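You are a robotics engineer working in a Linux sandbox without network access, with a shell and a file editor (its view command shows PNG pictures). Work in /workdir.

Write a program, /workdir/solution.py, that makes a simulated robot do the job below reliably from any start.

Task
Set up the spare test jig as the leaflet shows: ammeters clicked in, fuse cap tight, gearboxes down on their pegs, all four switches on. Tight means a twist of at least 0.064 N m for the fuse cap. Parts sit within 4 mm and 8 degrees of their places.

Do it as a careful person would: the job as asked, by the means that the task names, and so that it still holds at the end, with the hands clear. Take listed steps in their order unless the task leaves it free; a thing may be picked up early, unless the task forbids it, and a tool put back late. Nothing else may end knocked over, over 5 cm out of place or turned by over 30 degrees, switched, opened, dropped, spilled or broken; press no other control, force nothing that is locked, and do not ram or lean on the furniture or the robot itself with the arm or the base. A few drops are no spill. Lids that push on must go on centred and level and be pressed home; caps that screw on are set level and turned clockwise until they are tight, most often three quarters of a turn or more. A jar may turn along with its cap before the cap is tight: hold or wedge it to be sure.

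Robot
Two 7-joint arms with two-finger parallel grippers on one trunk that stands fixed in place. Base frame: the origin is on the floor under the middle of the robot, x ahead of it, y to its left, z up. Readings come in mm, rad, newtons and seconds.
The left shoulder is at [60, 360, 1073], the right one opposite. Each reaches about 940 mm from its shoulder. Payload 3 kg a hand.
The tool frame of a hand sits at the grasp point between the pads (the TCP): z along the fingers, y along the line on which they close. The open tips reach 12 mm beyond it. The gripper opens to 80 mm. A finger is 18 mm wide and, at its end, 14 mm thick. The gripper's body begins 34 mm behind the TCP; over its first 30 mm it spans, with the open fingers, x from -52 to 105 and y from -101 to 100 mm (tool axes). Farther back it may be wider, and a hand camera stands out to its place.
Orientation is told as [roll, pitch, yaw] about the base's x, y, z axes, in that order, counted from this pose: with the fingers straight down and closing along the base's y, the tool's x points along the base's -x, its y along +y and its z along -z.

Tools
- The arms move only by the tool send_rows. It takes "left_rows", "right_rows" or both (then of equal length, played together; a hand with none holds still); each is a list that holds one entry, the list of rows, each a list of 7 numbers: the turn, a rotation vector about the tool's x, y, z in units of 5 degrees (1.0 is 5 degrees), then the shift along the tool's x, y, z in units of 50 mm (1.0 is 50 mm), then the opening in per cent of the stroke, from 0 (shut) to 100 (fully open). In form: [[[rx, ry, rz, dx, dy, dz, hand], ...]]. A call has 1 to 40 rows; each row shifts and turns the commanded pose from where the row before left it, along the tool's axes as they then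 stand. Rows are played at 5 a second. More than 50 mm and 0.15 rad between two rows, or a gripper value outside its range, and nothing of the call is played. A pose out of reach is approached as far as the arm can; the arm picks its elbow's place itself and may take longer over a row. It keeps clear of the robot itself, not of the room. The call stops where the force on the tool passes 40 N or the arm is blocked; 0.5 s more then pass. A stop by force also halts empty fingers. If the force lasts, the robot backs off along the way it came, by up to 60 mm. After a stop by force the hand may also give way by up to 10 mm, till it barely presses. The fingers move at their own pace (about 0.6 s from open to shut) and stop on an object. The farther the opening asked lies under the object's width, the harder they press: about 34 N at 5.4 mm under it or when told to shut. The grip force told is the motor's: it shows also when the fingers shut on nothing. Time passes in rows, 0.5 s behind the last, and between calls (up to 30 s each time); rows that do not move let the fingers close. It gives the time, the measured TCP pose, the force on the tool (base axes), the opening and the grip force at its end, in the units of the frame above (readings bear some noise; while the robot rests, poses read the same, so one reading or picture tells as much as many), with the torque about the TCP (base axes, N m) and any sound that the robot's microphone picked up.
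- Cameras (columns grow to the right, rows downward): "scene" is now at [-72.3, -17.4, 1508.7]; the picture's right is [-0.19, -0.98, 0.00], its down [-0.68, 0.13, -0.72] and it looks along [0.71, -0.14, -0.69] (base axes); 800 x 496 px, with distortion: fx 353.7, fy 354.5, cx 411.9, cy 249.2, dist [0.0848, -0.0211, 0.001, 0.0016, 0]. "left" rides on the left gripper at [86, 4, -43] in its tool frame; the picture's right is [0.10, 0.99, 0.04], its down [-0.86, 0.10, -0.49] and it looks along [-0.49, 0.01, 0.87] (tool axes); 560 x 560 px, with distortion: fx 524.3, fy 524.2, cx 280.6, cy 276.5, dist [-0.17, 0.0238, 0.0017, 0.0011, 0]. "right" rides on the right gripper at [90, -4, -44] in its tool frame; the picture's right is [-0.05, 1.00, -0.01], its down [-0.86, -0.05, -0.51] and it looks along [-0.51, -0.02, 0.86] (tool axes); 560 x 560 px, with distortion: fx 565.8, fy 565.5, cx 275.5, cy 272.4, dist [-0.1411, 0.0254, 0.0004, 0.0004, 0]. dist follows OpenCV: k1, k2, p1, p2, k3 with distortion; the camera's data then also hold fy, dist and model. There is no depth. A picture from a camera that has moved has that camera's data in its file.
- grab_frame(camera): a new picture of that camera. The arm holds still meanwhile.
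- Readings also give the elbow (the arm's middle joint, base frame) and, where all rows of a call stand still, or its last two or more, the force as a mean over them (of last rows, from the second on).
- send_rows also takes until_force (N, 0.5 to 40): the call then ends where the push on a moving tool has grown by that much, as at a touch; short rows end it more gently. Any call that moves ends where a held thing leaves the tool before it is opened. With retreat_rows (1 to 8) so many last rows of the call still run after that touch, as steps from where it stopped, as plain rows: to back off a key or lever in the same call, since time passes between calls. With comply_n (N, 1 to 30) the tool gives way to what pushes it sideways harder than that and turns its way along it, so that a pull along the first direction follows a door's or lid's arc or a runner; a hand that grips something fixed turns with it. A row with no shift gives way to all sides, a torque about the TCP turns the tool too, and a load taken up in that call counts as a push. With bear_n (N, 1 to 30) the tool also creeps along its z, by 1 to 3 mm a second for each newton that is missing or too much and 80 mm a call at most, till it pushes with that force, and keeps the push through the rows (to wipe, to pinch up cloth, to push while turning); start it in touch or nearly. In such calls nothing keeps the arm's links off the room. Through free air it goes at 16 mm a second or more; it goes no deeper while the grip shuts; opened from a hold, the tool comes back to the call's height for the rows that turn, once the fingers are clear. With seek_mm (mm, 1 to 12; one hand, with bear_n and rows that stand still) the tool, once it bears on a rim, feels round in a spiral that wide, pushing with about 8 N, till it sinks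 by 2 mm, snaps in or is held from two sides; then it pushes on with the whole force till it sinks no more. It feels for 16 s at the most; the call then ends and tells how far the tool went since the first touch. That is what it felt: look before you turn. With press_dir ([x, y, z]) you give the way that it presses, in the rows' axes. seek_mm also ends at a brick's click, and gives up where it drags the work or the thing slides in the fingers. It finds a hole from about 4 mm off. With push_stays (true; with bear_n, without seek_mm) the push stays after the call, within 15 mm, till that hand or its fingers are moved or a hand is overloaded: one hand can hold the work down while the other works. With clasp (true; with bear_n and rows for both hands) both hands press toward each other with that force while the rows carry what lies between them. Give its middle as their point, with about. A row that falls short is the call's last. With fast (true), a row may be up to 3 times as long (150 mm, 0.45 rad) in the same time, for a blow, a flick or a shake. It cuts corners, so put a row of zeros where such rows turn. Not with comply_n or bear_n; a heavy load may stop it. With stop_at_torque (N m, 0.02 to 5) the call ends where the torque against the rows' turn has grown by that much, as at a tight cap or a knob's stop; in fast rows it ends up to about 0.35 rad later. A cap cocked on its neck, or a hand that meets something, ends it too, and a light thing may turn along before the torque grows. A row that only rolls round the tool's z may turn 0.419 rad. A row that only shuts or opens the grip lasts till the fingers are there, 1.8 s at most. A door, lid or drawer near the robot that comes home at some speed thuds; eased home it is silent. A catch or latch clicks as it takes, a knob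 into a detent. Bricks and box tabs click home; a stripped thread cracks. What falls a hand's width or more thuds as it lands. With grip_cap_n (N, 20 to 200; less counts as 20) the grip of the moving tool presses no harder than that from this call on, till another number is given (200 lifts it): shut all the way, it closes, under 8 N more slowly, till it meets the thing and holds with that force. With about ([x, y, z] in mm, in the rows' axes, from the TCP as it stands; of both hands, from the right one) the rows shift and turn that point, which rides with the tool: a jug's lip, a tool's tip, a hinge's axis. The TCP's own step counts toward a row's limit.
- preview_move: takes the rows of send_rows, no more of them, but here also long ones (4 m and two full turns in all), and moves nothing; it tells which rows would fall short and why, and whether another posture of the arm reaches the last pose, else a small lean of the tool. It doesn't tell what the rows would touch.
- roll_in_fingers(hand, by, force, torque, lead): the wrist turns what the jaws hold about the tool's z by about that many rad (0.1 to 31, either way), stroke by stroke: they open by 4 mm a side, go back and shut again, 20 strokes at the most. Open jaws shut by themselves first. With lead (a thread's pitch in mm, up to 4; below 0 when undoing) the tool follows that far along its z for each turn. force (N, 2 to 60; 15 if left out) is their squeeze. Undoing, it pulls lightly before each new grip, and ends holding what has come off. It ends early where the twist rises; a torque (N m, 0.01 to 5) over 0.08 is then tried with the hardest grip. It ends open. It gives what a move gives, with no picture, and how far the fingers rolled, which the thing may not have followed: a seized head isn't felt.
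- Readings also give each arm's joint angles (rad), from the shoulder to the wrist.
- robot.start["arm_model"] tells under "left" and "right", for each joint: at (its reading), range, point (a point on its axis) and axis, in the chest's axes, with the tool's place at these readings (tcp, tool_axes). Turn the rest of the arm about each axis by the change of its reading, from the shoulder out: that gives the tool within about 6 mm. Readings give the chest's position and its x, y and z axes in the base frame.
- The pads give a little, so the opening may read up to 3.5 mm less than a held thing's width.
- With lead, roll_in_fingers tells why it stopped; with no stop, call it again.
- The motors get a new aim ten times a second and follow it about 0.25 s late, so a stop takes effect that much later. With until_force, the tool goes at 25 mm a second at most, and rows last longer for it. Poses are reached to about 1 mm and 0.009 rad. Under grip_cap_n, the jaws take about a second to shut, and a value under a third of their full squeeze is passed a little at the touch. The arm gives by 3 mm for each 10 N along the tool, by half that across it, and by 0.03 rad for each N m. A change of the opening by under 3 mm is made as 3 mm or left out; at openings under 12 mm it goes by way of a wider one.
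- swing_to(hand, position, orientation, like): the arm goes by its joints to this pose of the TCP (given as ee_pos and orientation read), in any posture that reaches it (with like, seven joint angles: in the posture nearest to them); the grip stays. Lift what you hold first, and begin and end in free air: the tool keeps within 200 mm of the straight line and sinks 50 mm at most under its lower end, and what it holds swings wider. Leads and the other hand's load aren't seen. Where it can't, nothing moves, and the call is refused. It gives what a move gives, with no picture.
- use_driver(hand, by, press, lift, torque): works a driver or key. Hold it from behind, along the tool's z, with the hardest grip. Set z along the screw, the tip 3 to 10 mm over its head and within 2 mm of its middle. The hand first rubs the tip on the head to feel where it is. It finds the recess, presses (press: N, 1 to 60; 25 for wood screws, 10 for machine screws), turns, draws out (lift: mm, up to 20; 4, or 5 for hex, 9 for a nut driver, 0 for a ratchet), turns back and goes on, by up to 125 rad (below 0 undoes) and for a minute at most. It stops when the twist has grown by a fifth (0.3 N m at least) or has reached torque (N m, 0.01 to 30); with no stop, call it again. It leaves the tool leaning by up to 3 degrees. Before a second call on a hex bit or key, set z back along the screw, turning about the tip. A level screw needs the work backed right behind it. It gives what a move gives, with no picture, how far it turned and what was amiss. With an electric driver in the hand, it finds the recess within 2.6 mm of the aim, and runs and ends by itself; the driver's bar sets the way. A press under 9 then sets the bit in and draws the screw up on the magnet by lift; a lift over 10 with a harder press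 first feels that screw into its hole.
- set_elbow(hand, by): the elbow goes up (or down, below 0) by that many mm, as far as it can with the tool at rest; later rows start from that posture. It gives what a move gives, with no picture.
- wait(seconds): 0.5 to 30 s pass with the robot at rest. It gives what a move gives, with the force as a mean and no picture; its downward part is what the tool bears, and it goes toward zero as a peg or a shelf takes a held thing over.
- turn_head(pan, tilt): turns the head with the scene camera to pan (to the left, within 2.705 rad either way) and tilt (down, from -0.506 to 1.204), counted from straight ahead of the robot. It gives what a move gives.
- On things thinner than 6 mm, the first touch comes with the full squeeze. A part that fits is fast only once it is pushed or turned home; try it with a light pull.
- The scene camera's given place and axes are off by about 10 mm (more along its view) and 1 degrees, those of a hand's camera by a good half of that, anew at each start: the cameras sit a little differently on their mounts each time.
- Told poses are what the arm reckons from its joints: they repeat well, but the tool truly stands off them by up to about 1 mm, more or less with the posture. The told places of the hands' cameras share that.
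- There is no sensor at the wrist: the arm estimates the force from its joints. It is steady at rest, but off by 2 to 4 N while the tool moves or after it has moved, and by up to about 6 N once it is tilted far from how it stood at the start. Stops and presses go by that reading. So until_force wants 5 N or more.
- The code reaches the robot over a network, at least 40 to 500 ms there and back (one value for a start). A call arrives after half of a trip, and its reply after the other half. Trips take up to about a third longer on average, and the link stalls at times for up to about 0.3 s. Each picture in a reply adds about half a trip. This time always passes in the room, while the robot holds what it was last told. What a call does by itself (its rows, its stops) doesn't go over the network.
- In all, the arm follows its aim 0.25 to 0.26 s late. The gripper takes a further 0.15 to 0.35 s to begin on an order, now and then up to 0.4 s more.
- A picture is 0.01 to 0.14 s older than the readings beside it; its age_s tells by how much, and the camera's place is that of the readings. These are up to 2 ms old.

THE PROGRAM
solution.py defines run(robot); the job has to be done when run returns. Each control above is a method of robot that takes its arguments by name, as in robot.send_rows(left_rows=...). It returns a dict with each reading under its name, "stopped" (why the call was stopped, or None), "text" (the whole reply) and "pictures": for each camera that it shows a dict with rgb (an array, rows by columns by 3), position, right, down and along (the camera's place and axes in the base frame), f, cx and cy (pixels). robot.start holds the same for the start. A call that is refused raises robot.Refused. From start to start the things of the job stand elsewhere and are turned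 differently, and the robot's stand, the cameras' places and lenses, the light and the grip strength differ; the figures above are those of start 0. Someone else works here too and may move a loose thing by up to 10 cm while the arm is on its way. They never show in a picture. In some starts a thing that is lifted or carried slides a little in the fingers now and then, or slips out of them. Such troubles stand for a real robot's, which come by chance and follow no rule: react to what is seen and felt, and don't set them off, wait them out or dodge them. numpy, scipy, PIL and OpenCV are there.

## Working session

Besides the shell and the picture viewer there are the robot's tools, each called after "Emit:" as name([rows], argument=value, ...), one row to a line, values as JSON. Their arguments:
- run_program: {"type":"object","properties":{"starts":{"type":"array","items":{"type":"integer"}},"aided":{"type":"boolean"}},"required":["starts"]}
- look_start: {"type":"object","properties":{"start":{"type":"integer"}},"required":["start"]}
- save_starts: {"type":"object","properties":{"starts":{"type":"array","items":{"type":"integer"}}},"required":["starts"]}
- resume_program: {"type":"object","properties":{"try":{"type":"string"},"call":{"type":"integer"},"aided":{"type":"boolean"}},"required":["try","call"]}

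Start 0 reads:
time_s: 0.0
left_ee_pos: [521.1, 27.0, 1140.1]
left_orientation: [-0.002, -0.002, 0.002]
left_contact_force: [0.0, 0.0, 0.0]
left_moment: [0.0, 0.0, 0.0]
left_gripper_width: 80.1
left_gripper_force: 0.0
left_joint angles: [0.485, 0.023, 0.143, 1.862, -0.003, 1.255, 0.63]
left_elbow: [132.9, 307.8, 1386.7]
right_ee_pos: [412.7, -427.6, 1095.1]
right_orientation: [-0.002, 0.0, -0.002]
right_contact_force: [0.0, 0.0, 0.0]
right_moment: [0.0, 0.0, 0.0]
right_gripper_width: 80.1
right_gripper_force: 0.1
right_joint angles: [-0.211, -0.613, 0.021, 2.592, 0.01, 1.162, -0.199]
right_elbow: [-51.1, -334.0, 1379.2]
chest position: [-0.1, -0.1, 1072.9]
chest axes: [[1.0, 0.0, 0.0], [0.0, 1.0, 0.0], [0.0, 0.0, 1.0]]
head pan, tilt: [-0.188, 0.761]
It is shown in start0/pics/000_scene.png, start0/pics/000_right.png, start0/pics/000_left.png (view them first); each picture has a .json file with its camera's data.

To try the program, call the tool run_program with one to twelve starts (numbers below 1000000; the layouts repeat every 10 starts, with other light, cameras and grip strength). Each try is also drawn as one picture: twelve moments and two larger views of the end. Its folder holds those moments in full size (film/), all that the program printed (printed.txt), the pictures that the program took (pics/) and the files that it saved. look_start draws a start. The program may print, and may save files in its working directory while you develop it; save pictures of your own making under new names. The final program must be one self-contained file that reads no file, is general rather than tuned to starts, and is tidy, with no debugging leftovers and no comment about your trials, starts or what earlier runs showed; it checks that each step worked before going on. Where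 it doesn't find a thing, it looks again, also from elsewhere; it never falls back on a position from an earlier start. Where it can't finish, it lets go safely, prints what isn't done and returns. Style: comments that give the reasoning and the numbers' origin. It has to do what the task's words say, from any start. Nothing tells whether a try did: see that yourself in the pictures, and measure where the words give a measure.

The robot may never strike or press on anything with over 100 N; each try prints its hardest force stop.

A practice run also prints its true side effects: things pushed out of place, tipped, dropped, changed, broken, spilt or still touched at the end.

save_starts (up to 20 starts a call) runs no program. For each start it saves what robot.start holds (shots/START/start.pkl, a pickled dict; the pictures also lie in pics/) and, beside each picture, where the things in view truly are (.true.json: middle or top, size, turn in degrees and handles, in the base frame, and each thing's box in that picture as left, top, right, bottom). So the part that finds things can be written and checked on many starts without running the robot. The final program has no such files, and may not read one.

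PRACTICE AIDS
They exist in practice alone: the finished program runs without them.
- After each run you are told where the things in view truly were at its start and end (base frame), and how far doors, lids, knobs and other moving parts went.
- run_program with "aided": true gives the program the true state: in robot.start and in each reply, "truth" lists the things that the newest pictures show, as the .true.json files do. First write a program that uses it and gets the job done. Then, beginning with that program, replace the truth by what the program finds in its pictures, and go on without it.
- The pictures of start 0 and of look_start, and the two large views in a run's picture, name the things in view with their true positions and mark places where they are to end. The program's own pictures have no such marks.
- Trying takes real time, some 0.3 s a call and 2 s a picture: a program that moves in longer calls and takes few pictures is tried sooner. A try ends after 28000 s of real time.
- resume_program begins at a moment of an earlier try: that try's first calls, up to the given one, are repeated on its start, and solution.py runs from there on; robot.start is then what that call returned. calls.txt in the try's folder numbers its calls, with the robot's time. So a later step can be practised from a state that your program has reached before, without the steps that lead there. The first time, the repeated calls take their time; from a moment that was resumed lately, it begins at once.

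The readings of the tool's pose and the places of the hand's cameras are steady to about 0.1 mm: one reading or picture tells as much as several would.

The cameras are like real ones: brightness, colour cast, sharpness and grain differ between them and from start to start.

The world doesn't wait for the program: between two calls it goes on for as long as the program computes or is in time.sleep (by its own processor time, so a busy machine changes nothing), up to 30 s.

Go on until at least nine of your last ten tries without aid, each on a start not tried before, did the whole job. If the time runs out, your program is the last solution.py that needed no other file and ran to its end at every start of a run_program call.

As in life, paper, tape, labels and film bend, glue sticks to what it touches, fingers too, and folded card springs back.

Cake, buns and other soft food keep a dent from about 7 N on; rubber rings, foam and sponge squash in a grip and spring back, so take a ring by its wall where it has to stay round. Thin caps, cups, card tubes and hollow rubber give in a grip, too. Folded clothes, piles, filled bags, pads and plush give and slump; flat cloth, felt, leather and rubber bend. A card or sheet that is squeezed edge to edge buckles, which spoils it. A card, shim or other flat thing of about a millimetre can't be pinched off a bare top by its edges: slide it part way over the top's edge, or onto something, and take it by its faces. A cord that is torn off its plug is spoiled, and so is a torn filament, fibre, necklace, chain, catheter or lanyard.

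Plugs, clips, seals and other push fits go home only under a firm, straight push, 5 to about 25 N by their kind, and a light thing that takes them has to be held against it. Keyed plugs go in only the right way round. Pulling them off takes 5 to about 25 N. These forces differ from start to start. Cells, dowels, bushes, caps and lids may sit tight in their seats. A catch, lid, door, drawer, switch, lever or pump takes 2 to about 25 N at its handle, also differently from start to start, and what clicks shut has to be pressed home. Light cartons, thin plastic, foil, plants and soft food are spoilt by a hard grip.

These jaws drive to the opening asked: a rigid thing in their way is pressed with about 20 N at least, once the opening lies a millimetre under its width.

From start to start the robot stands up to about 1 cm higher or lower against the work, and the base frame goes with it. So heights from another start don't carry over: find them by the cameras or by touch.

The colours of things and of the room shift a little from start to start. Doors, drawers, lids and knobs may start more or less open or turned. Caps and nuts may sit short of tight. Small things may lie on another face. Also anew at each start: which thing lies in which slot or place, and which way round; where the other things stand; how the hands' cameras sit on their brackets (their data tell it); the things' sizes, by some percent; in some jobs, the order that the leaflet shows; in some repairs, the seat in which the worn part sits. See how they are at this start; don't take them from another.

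```bash
cd /workdir && ls -laR . | head -50 && cat start0/pics/*.json
```

```text
.:
total 16
drwxr-xr-x  4 agent agent 4096 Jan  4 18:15 .
drwxr-xr-x 22 root  root  4096 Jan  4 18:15 ..
drwxr-xr-x  2 agent agent 4096 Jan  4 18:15 pics
drwxr-xr-x  3 agent agent 4096 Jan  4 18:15 start0

./pics:
total 8
drwxr-xr-x 2 agent agent 4096 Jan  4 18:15 .
drwxr-xr-x 4 agent agent 4096 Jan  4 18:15 ..

./start0:
total 12
drwxr-xr-x 3 agent agent 4096 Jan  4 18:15 .
drwxr-xr-x 4 agent agent 4096 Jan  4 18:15 ..
drwxr-xr-x 2 agent agent 4096 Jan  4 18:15 pics

./start0/pics:
total 1400
drwxr-xr-x 2 agent agent   4096 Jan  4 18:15 .
drwxr-xr-x 3 agent agent   4096 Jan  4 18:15 ..
-rw-r--r-- 1 agent agent    269 Jan  1  1970 000_left.json
-rw-r--r-- 1 agent agent 435764 Jan  1  1970 000_left.png
-rw-r--r-- 1 agent agent    272 Jan  1  1970 000_right.json
-rw-r--r-- 1 agent agent 455899 Jan  1  1970 000_right.png
-rw-r--r-- 1 agent agent    274 Jan  1  1970 000_scene.json
-rw-r--r-- 1 agent agent 514634 Jan  1  1970 000_scene.png
{"position": [435.3, 31.6, 1184.1], "right": [-0.0994, 0.9943, -0.0396], "down": [0.862, 0.106, 0.4957], "along": [0.497, 0.0151, -0.8676], "f": 524.3, "cx": 280.6, "cy": 276.5, "fy": 524.2, "dist": [-0.17, 0.0238, 0.0017, 0.0011, 0], "model": "radial", "age_s": 0.045}{"position": [321.7, -432.1, 1138.7], "right": [0.0511, 0.9987, 0.0105], "down": [0.8586, -0.0492, 0.5102], "along": [0.51, -0.0171, -0.86], "f": 565.8, "cx": 275.5, "cy": 272.4, "fy": 565.5, "dist": [-0.1411, 0.0254, 0.0004, 0.0004, 0], "model": "radial", "age_s": 0.038}{"position": [-72.3, -17.4, 1508.7], "right": [-0.1871, -0.9823, 0.0], "down": [-0.6769, 0.1289, -0.7247], "along": [0.7119, -0.1356, -0.6891], "f": 353.7, "cx": 411.9, "cy": 249.2, "fy": 354.5, "dist": [0.0848, -0.0211, 0.001,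 0.0016, 0], "model": "radial", "age_s": 0.025}
```

View /workdir/start0/pics/000_scene.png

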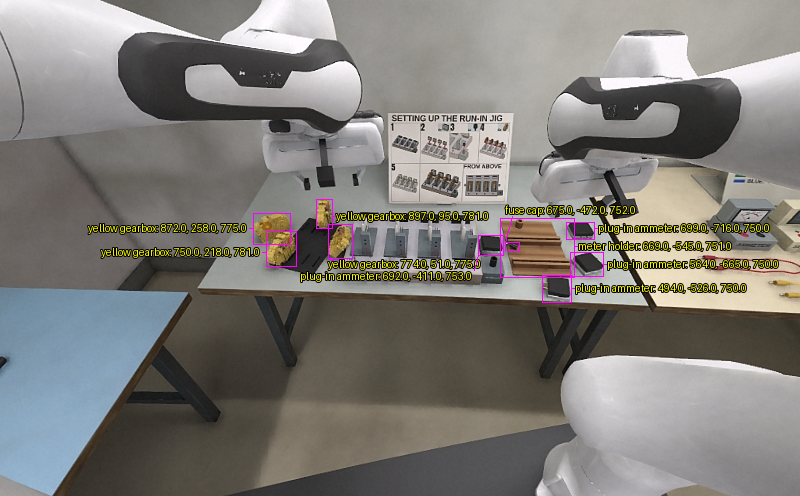

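View /workdir/start0/pics/000_right.png

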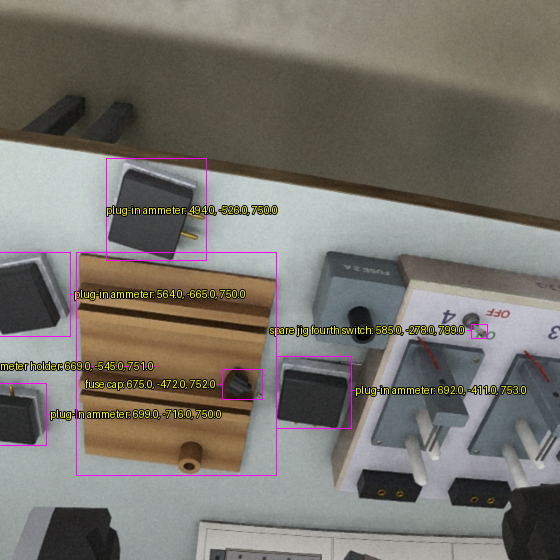

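View /workdir/start0/pics/000_left.png

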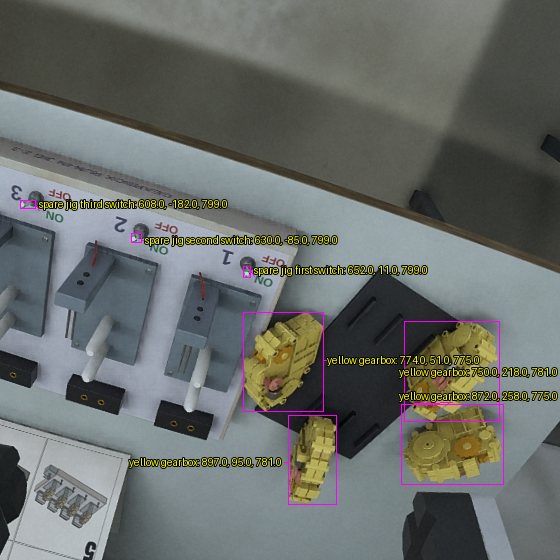

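Emit:
save_starts(starts=[0,1,2,3,4,5,6,7,8,9,10,11,12,13,14,15,16,17,18,19])

```text
shots/0: start.pkl, pics/000_scene.true.json, pics/000_right.true.json, pics/000_left.true.json
shots/1: start.pkl, pics/000_scene.true.json, pics/000_right.true.json, pics/000_left.true.json
shots/2: start.pkl, pics/000_scene.true.json, pics/000_right.true.json, pics/000_left.true.json
shots/3: start.pkl, pics/000_scene.true.json, pics/000_right.true.json, pics/000_left.true.json
shots/4: start.pkl, pics/000_scene.true.json, pics/000_right.true.json, pics/000_left.true.json
shots/5: start.pkl, pics/000_scene.true.json, pics/000_right.true.json, pics/000_left.true.json
shots/6: start.pkl, pics/000_scene.true.json, pics/000_right.true.json, pics/000_left.true.json
shots/7: start.pkl, pics/000_scene.true.json, pics/000_right.true.json, pics/000_left.true.json
shots/8: start.pkl, pics/000_scene.true.json, pics/000_right.true.json, pics/000_left.true.json
shots/9: start.pkl, pics/000_scene.true.json, pics/000_right.true.json, pics/000_left.true.json
shots/10: start.pkl, pics/000_scene.true.json, pics/000_right.true.json, pics/000_left.true.json
shots/11: start.pkl, pics/000_scene.true.json, pics/000_right.true.json, pics/000_left.true.json
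shots/12: start.pkl, pics/000_scene.true.json, pics/000_right.true.json, pics/000_left.true.json
shots/13: start.pkl, pics/000_scene.true.json, pics/000_right.true.json, pics/000_left.true.json
shots/14: start.pkl, pics/000_scene.true.json, pics/000_right.true.json, pics/000_left.true.json
shots/15: start.pkl, pics/000_scene.true.json, pics/000_right.true.json, pics/000_left.true.json
shots/16: start.pkl, pics/000_scene.true.json, pics/000_right.true.json, pics/000_left.true.json
shots/17: start.pkl, pics/000_scene.true.json, pics/000_right.true.json, pics/000_left.true.json
shots/18: start.pkl, pics/000_scene.true.json, pics/000_right.true.json, pics/000_left.true.json
shots/19: start.pkl, pics/000_scene.true.json, pics/000_right.true.json, pics/000_left.true.json
```

```bash
cd /workdir && ls -R shots | head -40; nproc; free -g; python3 -c "import cv2, scipy, numpy; print(cv2.__version__, scipy.__version__, numpy.__version__)"; pip list 2>/dev/null
```

```text
shots:
0
1
10
11
12
13
14
15
16
17
18
19
2
3
4
5
6
7
8
9

shots/0:
pics
start.pkl

shots/0/pics:
000_left.json
000_left.png
000_left.true.json
000_right.json
000_right.png
000_right.true.json
000_scene.json
000_scene.png
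000_scene.true.json

shots/1:
pics
start.pkl
2
               total        used        free      shared  buff/cache   available
Mem:               3           0           3           0           0           3
Swap:              0           0           0
4.12.0 1.16.1 2.3.5
```

```bash
cd /workdir && cat shots/0/pics/*.true.json; python3 -c "
import pickle
d=pickle.load(open('shots/0/start.pkl','rb'))
for k,v in d.items():
    if k=='pictures':
        for c,p in v.items(): print(c,{a:(b if a!='rgb' else b.shape) for a,b in p.items()})
    else: print(k,v)
"; python3 --version; python3 -c "import matplotlib; print(matplotlib.__version__)"; python3 -c "import torch"; python3 -c "import sklearn"; which gcc g++ cc
```

```text
{"time_s": 0.0, "things": [{"name": "yellow gearbox", "centre": [750.0, 218.0, 781.0], "size": [40.0, 108.0, 78.0], "yaw": -119.0, "tilt": 0, "foot_top_z": [742.0, 820.0], "box": [404, 321, 499, 421]}, {"name": "yellow gearbox", "centre": [774.0, 51.0, 775.0], "size": [40.0, 108.0, 78.0], "yaw": 77.0, "tilt": 47, "foot_top_z": [725.0, 825.0], "box": [243, 312, 323, 411]}, {"name": "yellow gearbox", "centre": [897.0, 95.0, 781.0], "size": [40.0, 108.0, 78.0], "yaw": -100.0, "tilt": 0, "foot_top_z": [742.0, 820.0], "box": [288, 415, 336, 504]}, {"name": "yellow gearbox", "centre": [872.0, 258.0, 775.0], "size": [40.0, 108.0, 78.0], "yaw": 30.0, "tilt": 0, "foot_top_z": [736.0, 814.0], "box": [401, 404, 503, 484]}, {"name": "plug-in ammeter", "centre": [699.0, -716.0, 750.0], "size": [63.0, 28.0, 70.0], "yaw": 81.0, "tilt": 90, "foot_top_z": [736.0, 763.0]}, {"name": "plug-in ammeter", "centre": [564.0, -665.0, 750.0], "size": [63.0, 28.0, 70.0], "yaw": -173.0, "tilt": 90, "foot_top_z": [736.0, 763.0]}, {"name": "plug-in ammeter", "centre": [692.0, -411.0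, 753.0], "size": [63.0, 28.0, 70.0], "yaw": -100.0, "tilt": 90, "foot_top_z": [736.0, 770.0]}, {"name": "plug-in ammeter", "centre": [494.0, -526.0, 750.0], "size": [63.0, 28.0, 70.0], "yaw": -23.0, "tilt": 90, "foot_top_z": [736.0, 763.0]}, {"name": "fuse cap", "centre": [675.0, -472.0, 752.0], "size": [20.0, 20.0, 37.0], "yaw": 13.0, "tilt": 90, "foot_top_z": [742.0, 762.0]}, {"name": "spare jig first switch", "centre": [652.0, 11.0, 799.0], "handles": [[651.0, 11.0, 803.0]], "moves": "turns", "axis": [0.23, 0.97, 0.0], "pivot": [655.0, 10.0, 788.0], "now": -0.0, "shut_open": [0.0, 32.0], "box": [243, 266, 250, 277]}, {"name": "spare jig fourth switch", "centre": [585.0, -278.0, 799.0], "handles": [[584.0, -278.0, 803.0]], "moves": "turns", "axis": [0.23, 0.97, 0.0], "pivot": [588.0, -279.0, 788.0], "now": -0.0, "shut_open": [0.0, 32.0]}, {"name": "spare jig second switch", "centre": [630.0, -85.0, 799.0], "handles": [[629.0, -85.0, 803.0]], "moves": "turns", "axis": [0.23, 0.97, 0.0], "pivot": [633.0, -86.0, 788.0], "now": -0.0, "shut_open": [0.0, 32.0], "box": [131, 233, 141, 242]}, {"name": "spare jig third switch", "centre": [608.0, -182.0, 799.0], "handles": [[606.0, -181.0, 803.0]], "moves": "turns", "axis": [0.23, 0.97, 0.0], "pivot": [611.0, -182.0, 788.0], "now": -0.0, "shut_open": [0.0, 32.0], "box": [20, 200, 35, 208]}, {"name": "meter holder", "centre": [669.0, -545.0, 751.0], "size": [168.0, 247.0, 30.0], "yaw": -102.0, "tilt": 0, "foot_top_z": [736.0, 765.0]}]}{"time_s": 0.0, "things": [{"name": "yellow gearbox", "centre": [750.0, 218.0, 781.0], "size": [40.0, 108.0, 78.0], "yaw": -119.0, "tilt": 0, "foot_top_z": [742.0, 820.0]}, {"name": "yellow gearbox", "centre": [774.0, 51.0, 775.0], "size": [40.0, 108.0, 78.0], "yaw": 77.0, "tilt": 47, "foot_top_z":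 [725.0, 825.0]}, {"name": "yellow gearbox", "centre": [897.0, 95.0, 781.0], "size": [40.0, 108.0, 78.0], "yaw": -100.0, "tilt": 0, "foot_top_z": [742.0, 820.0]}, {"name": "yellow gearbox", "centre": [872.0, 258.0, 775.0], "size": [40.0, 108.0, 78.0], "yaw": 30.0, "tilt": 0, "foot_top_z": [736.0, 814.0]}, {"name": "plug-in ammeter", "centre": [699.0, -716.0, 750.0], "size": [63.0, 28.0, 70.0], "yaw": 81.0, "tilt": 90, "foot_top_z": [736.0, 763.0], "box": [-23, 383, 46, 445]}, {"name": "plug-in ammeter", "centre": [564.0, -665.0, 750.0], "size": [63.0, 28.0, 70.0], "yaw": -173.0, "tilt": 90, "foot_top_z": [736.0, 763.0], "box": [-24, 252, 70, 336]}, {"name": "plug-in ammeter", "centre": [692.0, -411.0, 753.0], "size": [63.0, 28.0, 70.0], "yaw": -100.0, "tilt": 90, "foot_top_z": [736.0, 770.0], "box": [276, 356, 351, 428]}, {"name": "plug-in ammeter", "centre": [494.0, -526.0, 750.0], "size": [63.0, 28.0, 70.0], "yaw": -23.0, "tilt": 90, "foot_top_z": [736.0, 763.0], "box": [106, 158, 206, 260]}, {"name": "fuse cap", "centre": [675.0, -472.0, 752.0], "size": [20.0, 20.0, 37.0], "yaw": 13.0, "tilt": 90, "foot_top_z": [742.0, 762.0], "box": [222, 369, 262, 399]}, {"name": "spare jig first switch", "centre": [652.0, 11.0, 799.0], "handles": [[651.0, 11.0, 803.0]], "moves": "turns", "axis": [0.23, 0.97, 0.0], "pivot": [655.0, 10.0, 788.0], "now": -0.0, "shut_open": [0.0, 32.0]}, {"name": "spare jig fourth switch", "centre": [585.0, -278.0, 799.0], "handles": [[584.0, -278.0, 803.0]], "moves": "turns", "axis": [0.23, 0.97, 0.0], "pivot": [588.0, -279.0, 788.0], "now": -0.0, "shut_open": [0.0, 32.0], "box": [471, 324, 487, 338]}, {"name": "spare jig second switch", "centre": [630.0, -85.0, 799.0], "handles": [[629.0, -85.0, 803.0]], "moves": "turns", "axis": [0.23, 0.97, 0.0], "pivot":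 [633.0, -86.0, 788.0], "now": -0.0, "shut_open": [0.0, 32.0]}, {"name": "spare jig third switch", "centre": [608.0, -182.0, 799.0], "handles": [[606.0, -181.0, 803.0]], "moves": "turns", "axis": [0.23, 0.97, 0.0], "pivot": [611.0, -182.0, 788.0], "now": -0.0, "shut_open": [0.0, 32.0]}, {"name": "meter holder", "centre": [669.0, -545.0, 751.0], "size": [168.0, 247.0, 30.0], "yaw": -102.0, "tilt": 0, "foot_top_z": [736.0, 765.0], "box": [76, 252, 276, 475]}]}{"time_s": 0.0, "things": [{"name": "yellow gearbox", "centre": [750.0, 218.0, 781.0], "size": [40.0, 108.0, 78.0], "yaw": -119.0, "tilt": 0, "foot_top_z": [742.0, 820.0], "box": [266, 231, 296, 266]}, {"name": "yellow gearbox", "centre": [774.0, 51.0, 775.0], "size": [40.0, 108.0, 78.0], "yaw": 77.0, "tilt": 47, "foot_top_z": [725.0, 825.0], "box": [328, 224, 352, 258]}, {"name": "yellow gearbox", "centre": [897.0, 95.0, 781.0], "size": [40.0, 108.0, 78.0], "yaw": -100.0, "tilt": 0, "foot_top_z": [742.0, 820.0], "box": [316, 199, 332, 228]}, {"name": "yellow gearbox", "centre": [872.0, 258.0, 775.0], "size": [40.0, 108.0, 78.0], "yaw": 30.0, "tilt": 0, "foot_top_z": [736.0, 814.0], "box": [253, 213, 290, 244]}, {"name": "plug-in ammeter", "centre": [699.0, -716.0, 750.0], "size": [63.0, 28.0, 70.0], "yaw": 81.0, "tilt": 90, "foot_top_z": [736.0, 763.0], "box": [566, 222, 594, 239]}, {"name": "plug-in ammeter", "centre": [564.0, -665.0, 750.0], "size": [63.0, 28.0, 70.0], "yaw": -173.0, "tilt": 90, "foot_top_z": [736.0, 763.0], "box": [570, 252, 603, 276]}, {"name": "plug-in ammeter", "centre": [692.0, -411.0, 753.0], "size": [63.0, 28.0, 70.0], "yaw": -100.0, "tilt": 90, "foot_top_z": [736.0, 770.0], "box": [478, 235, 503, 255]}, {"name": "plug-in ammeter", "centre": [494.0, -526.0, 750.0], "size": [63.0, 28.0, 70.0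], "yaw": -23.0, "tilt": 90, "foot_top_z": [736.0, 763.0], "box": [542, 275, 571, 302]}, {"name": "fuse cap", "centre": [675.0, -472.0, 752.0], "size": [20.0, 20.0, 37.0], "yaw": 13.0, "tilt": 90, "foot_top_z": [742.0, 762.0], "box": [505, 242, 519, 250]}, {"name": "spare jig first switch", "centre": [652.0, 11.0, 799.0], "handles": [[651.0, 11.0, 803.0]], "moves": "turns", "axis": [0.23, 0.97, 0.0], "pivot": [655.0, 10.0, 788.0], "now": -0.0, "shut_open": [0.0, 32.0]}, {"name": "spare jig fourth switch", "centre": [585.0, -278.0, 799.0], "handles": [[584.0, -278.0, 803.0]], "moves": "turns", "axis": [0.23, 0.97, 0.0], "pivot": [588.0, -279.0, 788.0], "now": -0.0, "shut_open": [0.0, 32.0]}, {"name": "spare jig second switch", "centre": [630.0, -85.0, 799.0], "handles": [[629.0, -85.0, 803.0]], "moves": "turns", "axis": [0.23, 0.97, 0.0], "pivot": [633.0, -86.0, 788.0], "now": -0.0, "shut_open": [0.0, 32.0]}, {"name": "spare jig third switch", "centre": [608.0, -182.0, 799.0], "handles": [[606.0, -181.0, 803.0]], "moves": "turns", "axis": [0.23, 0.97, 0.0], "pivot": [611.0, -182.0, 788.0], "now": -0.0, "shut_open": [0.0, 32.0]}, {"name": "meter holder", "centre": [669.0, -545.0, 751.0], "size": [168.0, 247.0, 30.0], "yaw": -102.0, "tilt": 0, "foot_top_z": [736.0, 765.0], "box": [500, 218, 574, 277]}]}stopped None
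text time_s: 0.0
left_ee_pos: [521.1, 27.0, 1140.1]
left_orientation: [-0.002, -0.002, 0.002]
left_contact_force: [0.0, 0.0, 0.0]
left_moment: [0.0, 0.0, 0.0]
left_gripper_width: 80.1
left_gripper_force: 0.0
left_joint angles: [0.485, 0.023, 0.143, 1.862, -0.003, 1.255, 0.63]
left_elbow: [132.9, 307.8, 1386.7]
right_ee_pos: [412.7, -427.6, 1095.1]
right_orientation: [-0.002, 0.0, -0.002]
right_contact_force: [0.0, 0.0, 0.0]
right_moment: [0.0, 0.0, 0.0]
right_gripper_width: 80.1
right_gripper_force: 0.1
right_joint angles: [-0.211, -0.613, 0.021, 2.592, 0.01, 1.162, -0.199]
right_elbow: [-51.1, -334.0, 1379.2]
chest position: [-0.1, -0.1, 1072.9]
chest axes: [[1.0, 0.0, 0.0], [0.0, 1.0, 0.0], [0.0, 0.0, 1.0]]
head pan, tilt: [-0.188, 0.761]
time_s 0.0
left_ee_pos [521.1, 27.0, 1140.1]
left_orientation [-0.002, -0.002, 0.002]
left_contact_force [0.0, 0.0, 0.0]
left_moment [0.0, 0.0, 0.0]
left_gripper_width 80.1
left_gripper_force 0.0
left_joint angles [0.485, 0.023, 0.143, 1.862, -0.003, 1.255, 0.63]
left_elbow [132.9, 307.8, 1386.7]
right_ee_pos [412.7, -427.6, 1095.1]
right_orientation [-0.002, 0.0, -0.002]
right_contact_force [0.0, 0.0, 0.0]
right_moment [0.0, 0.0, 0.0]
right_gripper_width 80.1
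right_gripper_force 0.1
right_joint angles [-0.211, -0.613, 0.021, 2.592, 0.01, 1.162, -0.199]
right_elbow [-51.1, -334.0, 1379.2]
chest position [-0.1, -0.1, 1072.9]
chest axes [[1.0, 0.0, 0.0], [0.0, 1.0, 0.0], [0.0, 0.0, 1.0]]
head pan, tilt [-0.188, 0.761]
scene {'position': array([ -72.3,  -17.4, 1508.7]), 'right': array([-0.1871, -0.9823,  0.    ]), 'down': array([-0.6769,  0.1289, -0.7247]), 'along': array([ 0.7119, -0.1356, -0.6891]), 'f': 353.7, 'cx': 411.9, 'cy': 249.2, 'fy': 354.5, 'dist': array([ 0.0848, -0.0211,  0.001 ,  0.0016,  0.    ]), 'model': 'radial', 'age_s': 0.025, 'rgb': (496, 800, 3)}
right {'position': array([ 321.7, -432.1, 1138.7]), 'right': array([0.0511, 0.9987, 0.0105]), 'down': array([ 0.8586, -0.0492,  0.5102]), 'along': array([ 0.51  , -0.0171, -0.86  ]), 'f': 565.8, 'cx': 275.5, 'cy': 272.4, 'fy': 565.5, 'dist': array([-0.1411,  0.0254,  0.0004,  0.0004,  0.    ]), 'model': 'radial', 'age_s': 0.038, 'rgb': (560, 560, 3)}
left {'position': array([ 435.3,   31.6, 1184.1]), 'right': array([-0.0994,  0.9943, -0.0396]), 'down': array([0.862 , 0.106 , 0.4957]), 'along': array([ 0.497 ,  0.0151, -0.8676]), 'f': 524.3, 'cx': 280.6, 'cy': 276.5, 'fy': 524.2, 'dist': array([-0.17  ,  0.0238,  0.0017,  0.0011,  0.    ]), 'model': 'radial', 'age_s': 0.045, 'rgb': (560, 560, 3)}
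arm_model {'left': {'at': [0.48503, 0.02286, 0.14224, 1.86262, -0.00384, 1.25419, 0.62937], 'range': [[-2.86234, 2.86234], [-1.72788, 1.72788], [-2.86234, 2.86234], [0.10472, 3.03687], [-2.86234, 2.86234], [-0.57596, 3.12414], [-3.64774, 2.07694]], 'point': [[60.0, 360.0, 0.0], [60.0, 360.0, 0.0], [66.4, 356.6, 315.9], [133.2, 308.2, 314.1], [449.4, 78.8, 273.8], [449.4, 78.8, 273.8], [520.8, 27.0, 167.0]], 'axis': [[0.0, 0.0, -1.0], [0.4662, 0.8847, 0.0], [-0.0202, 0.0106, -0.9997], [0.5869, 0.8096, -0.0032], [-0.7694, 0.559, 0.3092], [0.5879, 0.8089, 0.0005], [-0.0021, 0.001, 1.0]], 'slides': [False, False, False, False, False, False, False], 'tcp': [521.0, 26.9, 67.0], 'tool_axes': [[-1.0, -0.0009, -0.0021], [-0.0009, 1.0, -0.001], [0.0021, -0.001, -1.0]]}, 'right': {'at': [-0.21206, -0.61209, 0.02059, 2.59146, 0.01134, 1.16187, -0.19879], 'range': [[-2.86234, 2.86234], [-1.72788, 1.72788], [-2.86234, 2.86234], [0.10472, 3.03687], [-2.86234, 2.86234], [-0.57596, 3.12414], [-3.64774, 2.07694]], 'point': [[60.0, -360.0, 0.0], [60.0, -360.0, 0.0], [-117.5, -321.8, 258.6], [-51.2, -334.3, 306.0], [326.5, -409.9, 229.1], [326.5, -409.9, 229.1], [412.7, -427.5, 122.2]], 'axis': [[0.0, 0.0, 1.0], [0.2104, 0.9776, 0.0], [-0.5618, 0.1209, 0.8184], [0.1939, 0.9809, -0.0118], [0.8993, -0.1826, -0.3973], [0.1983, 0.9801, -0.0015], [0.0, -0.0015, -1.0]], 'slides': [False, False, False, False, False, False, False], 'tcp': [412.7, -427.7, 22.2], 'tool_axes': [[-1.0, 0.0009, 0.0], [0.0009, 1.0, -0.0015], [0.0, -0.0015, -1.0]]}}
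Python 3.13.15Traceback (most recent call last):
  File "<string>", line 1, in <module>
    import matplotlib; print(matplotlib.__version__)
    ^^^^^^^^^^^^^^^^^
ModuleNotFoundError: No module named 'matplotlib'
Traceback (most recent call last):
  File "<string>", line 1, in <module>
    import torch
ModuleNotFoundError: No module named 'torch'
Traceback (most recent call last):
  File "<string>", line 1, in <module>
    import sklearn
ModuleNotFoundError: No module named 'sklearn'
which: no gcc in (/usr/local/sbin:/usr/local/bin:/usr/sbin:/usr/bin:/sbin:/bin)
which: no g++ in (/usr/local/sbin:/usr/local/bin:/usr/sbin:/usr/bin:/sbin:/bin)
which: no cc in (/usr/local/sbin:/usr/local/bin:/usr/sbin:/usr/bin:/sbin:/bin)
```

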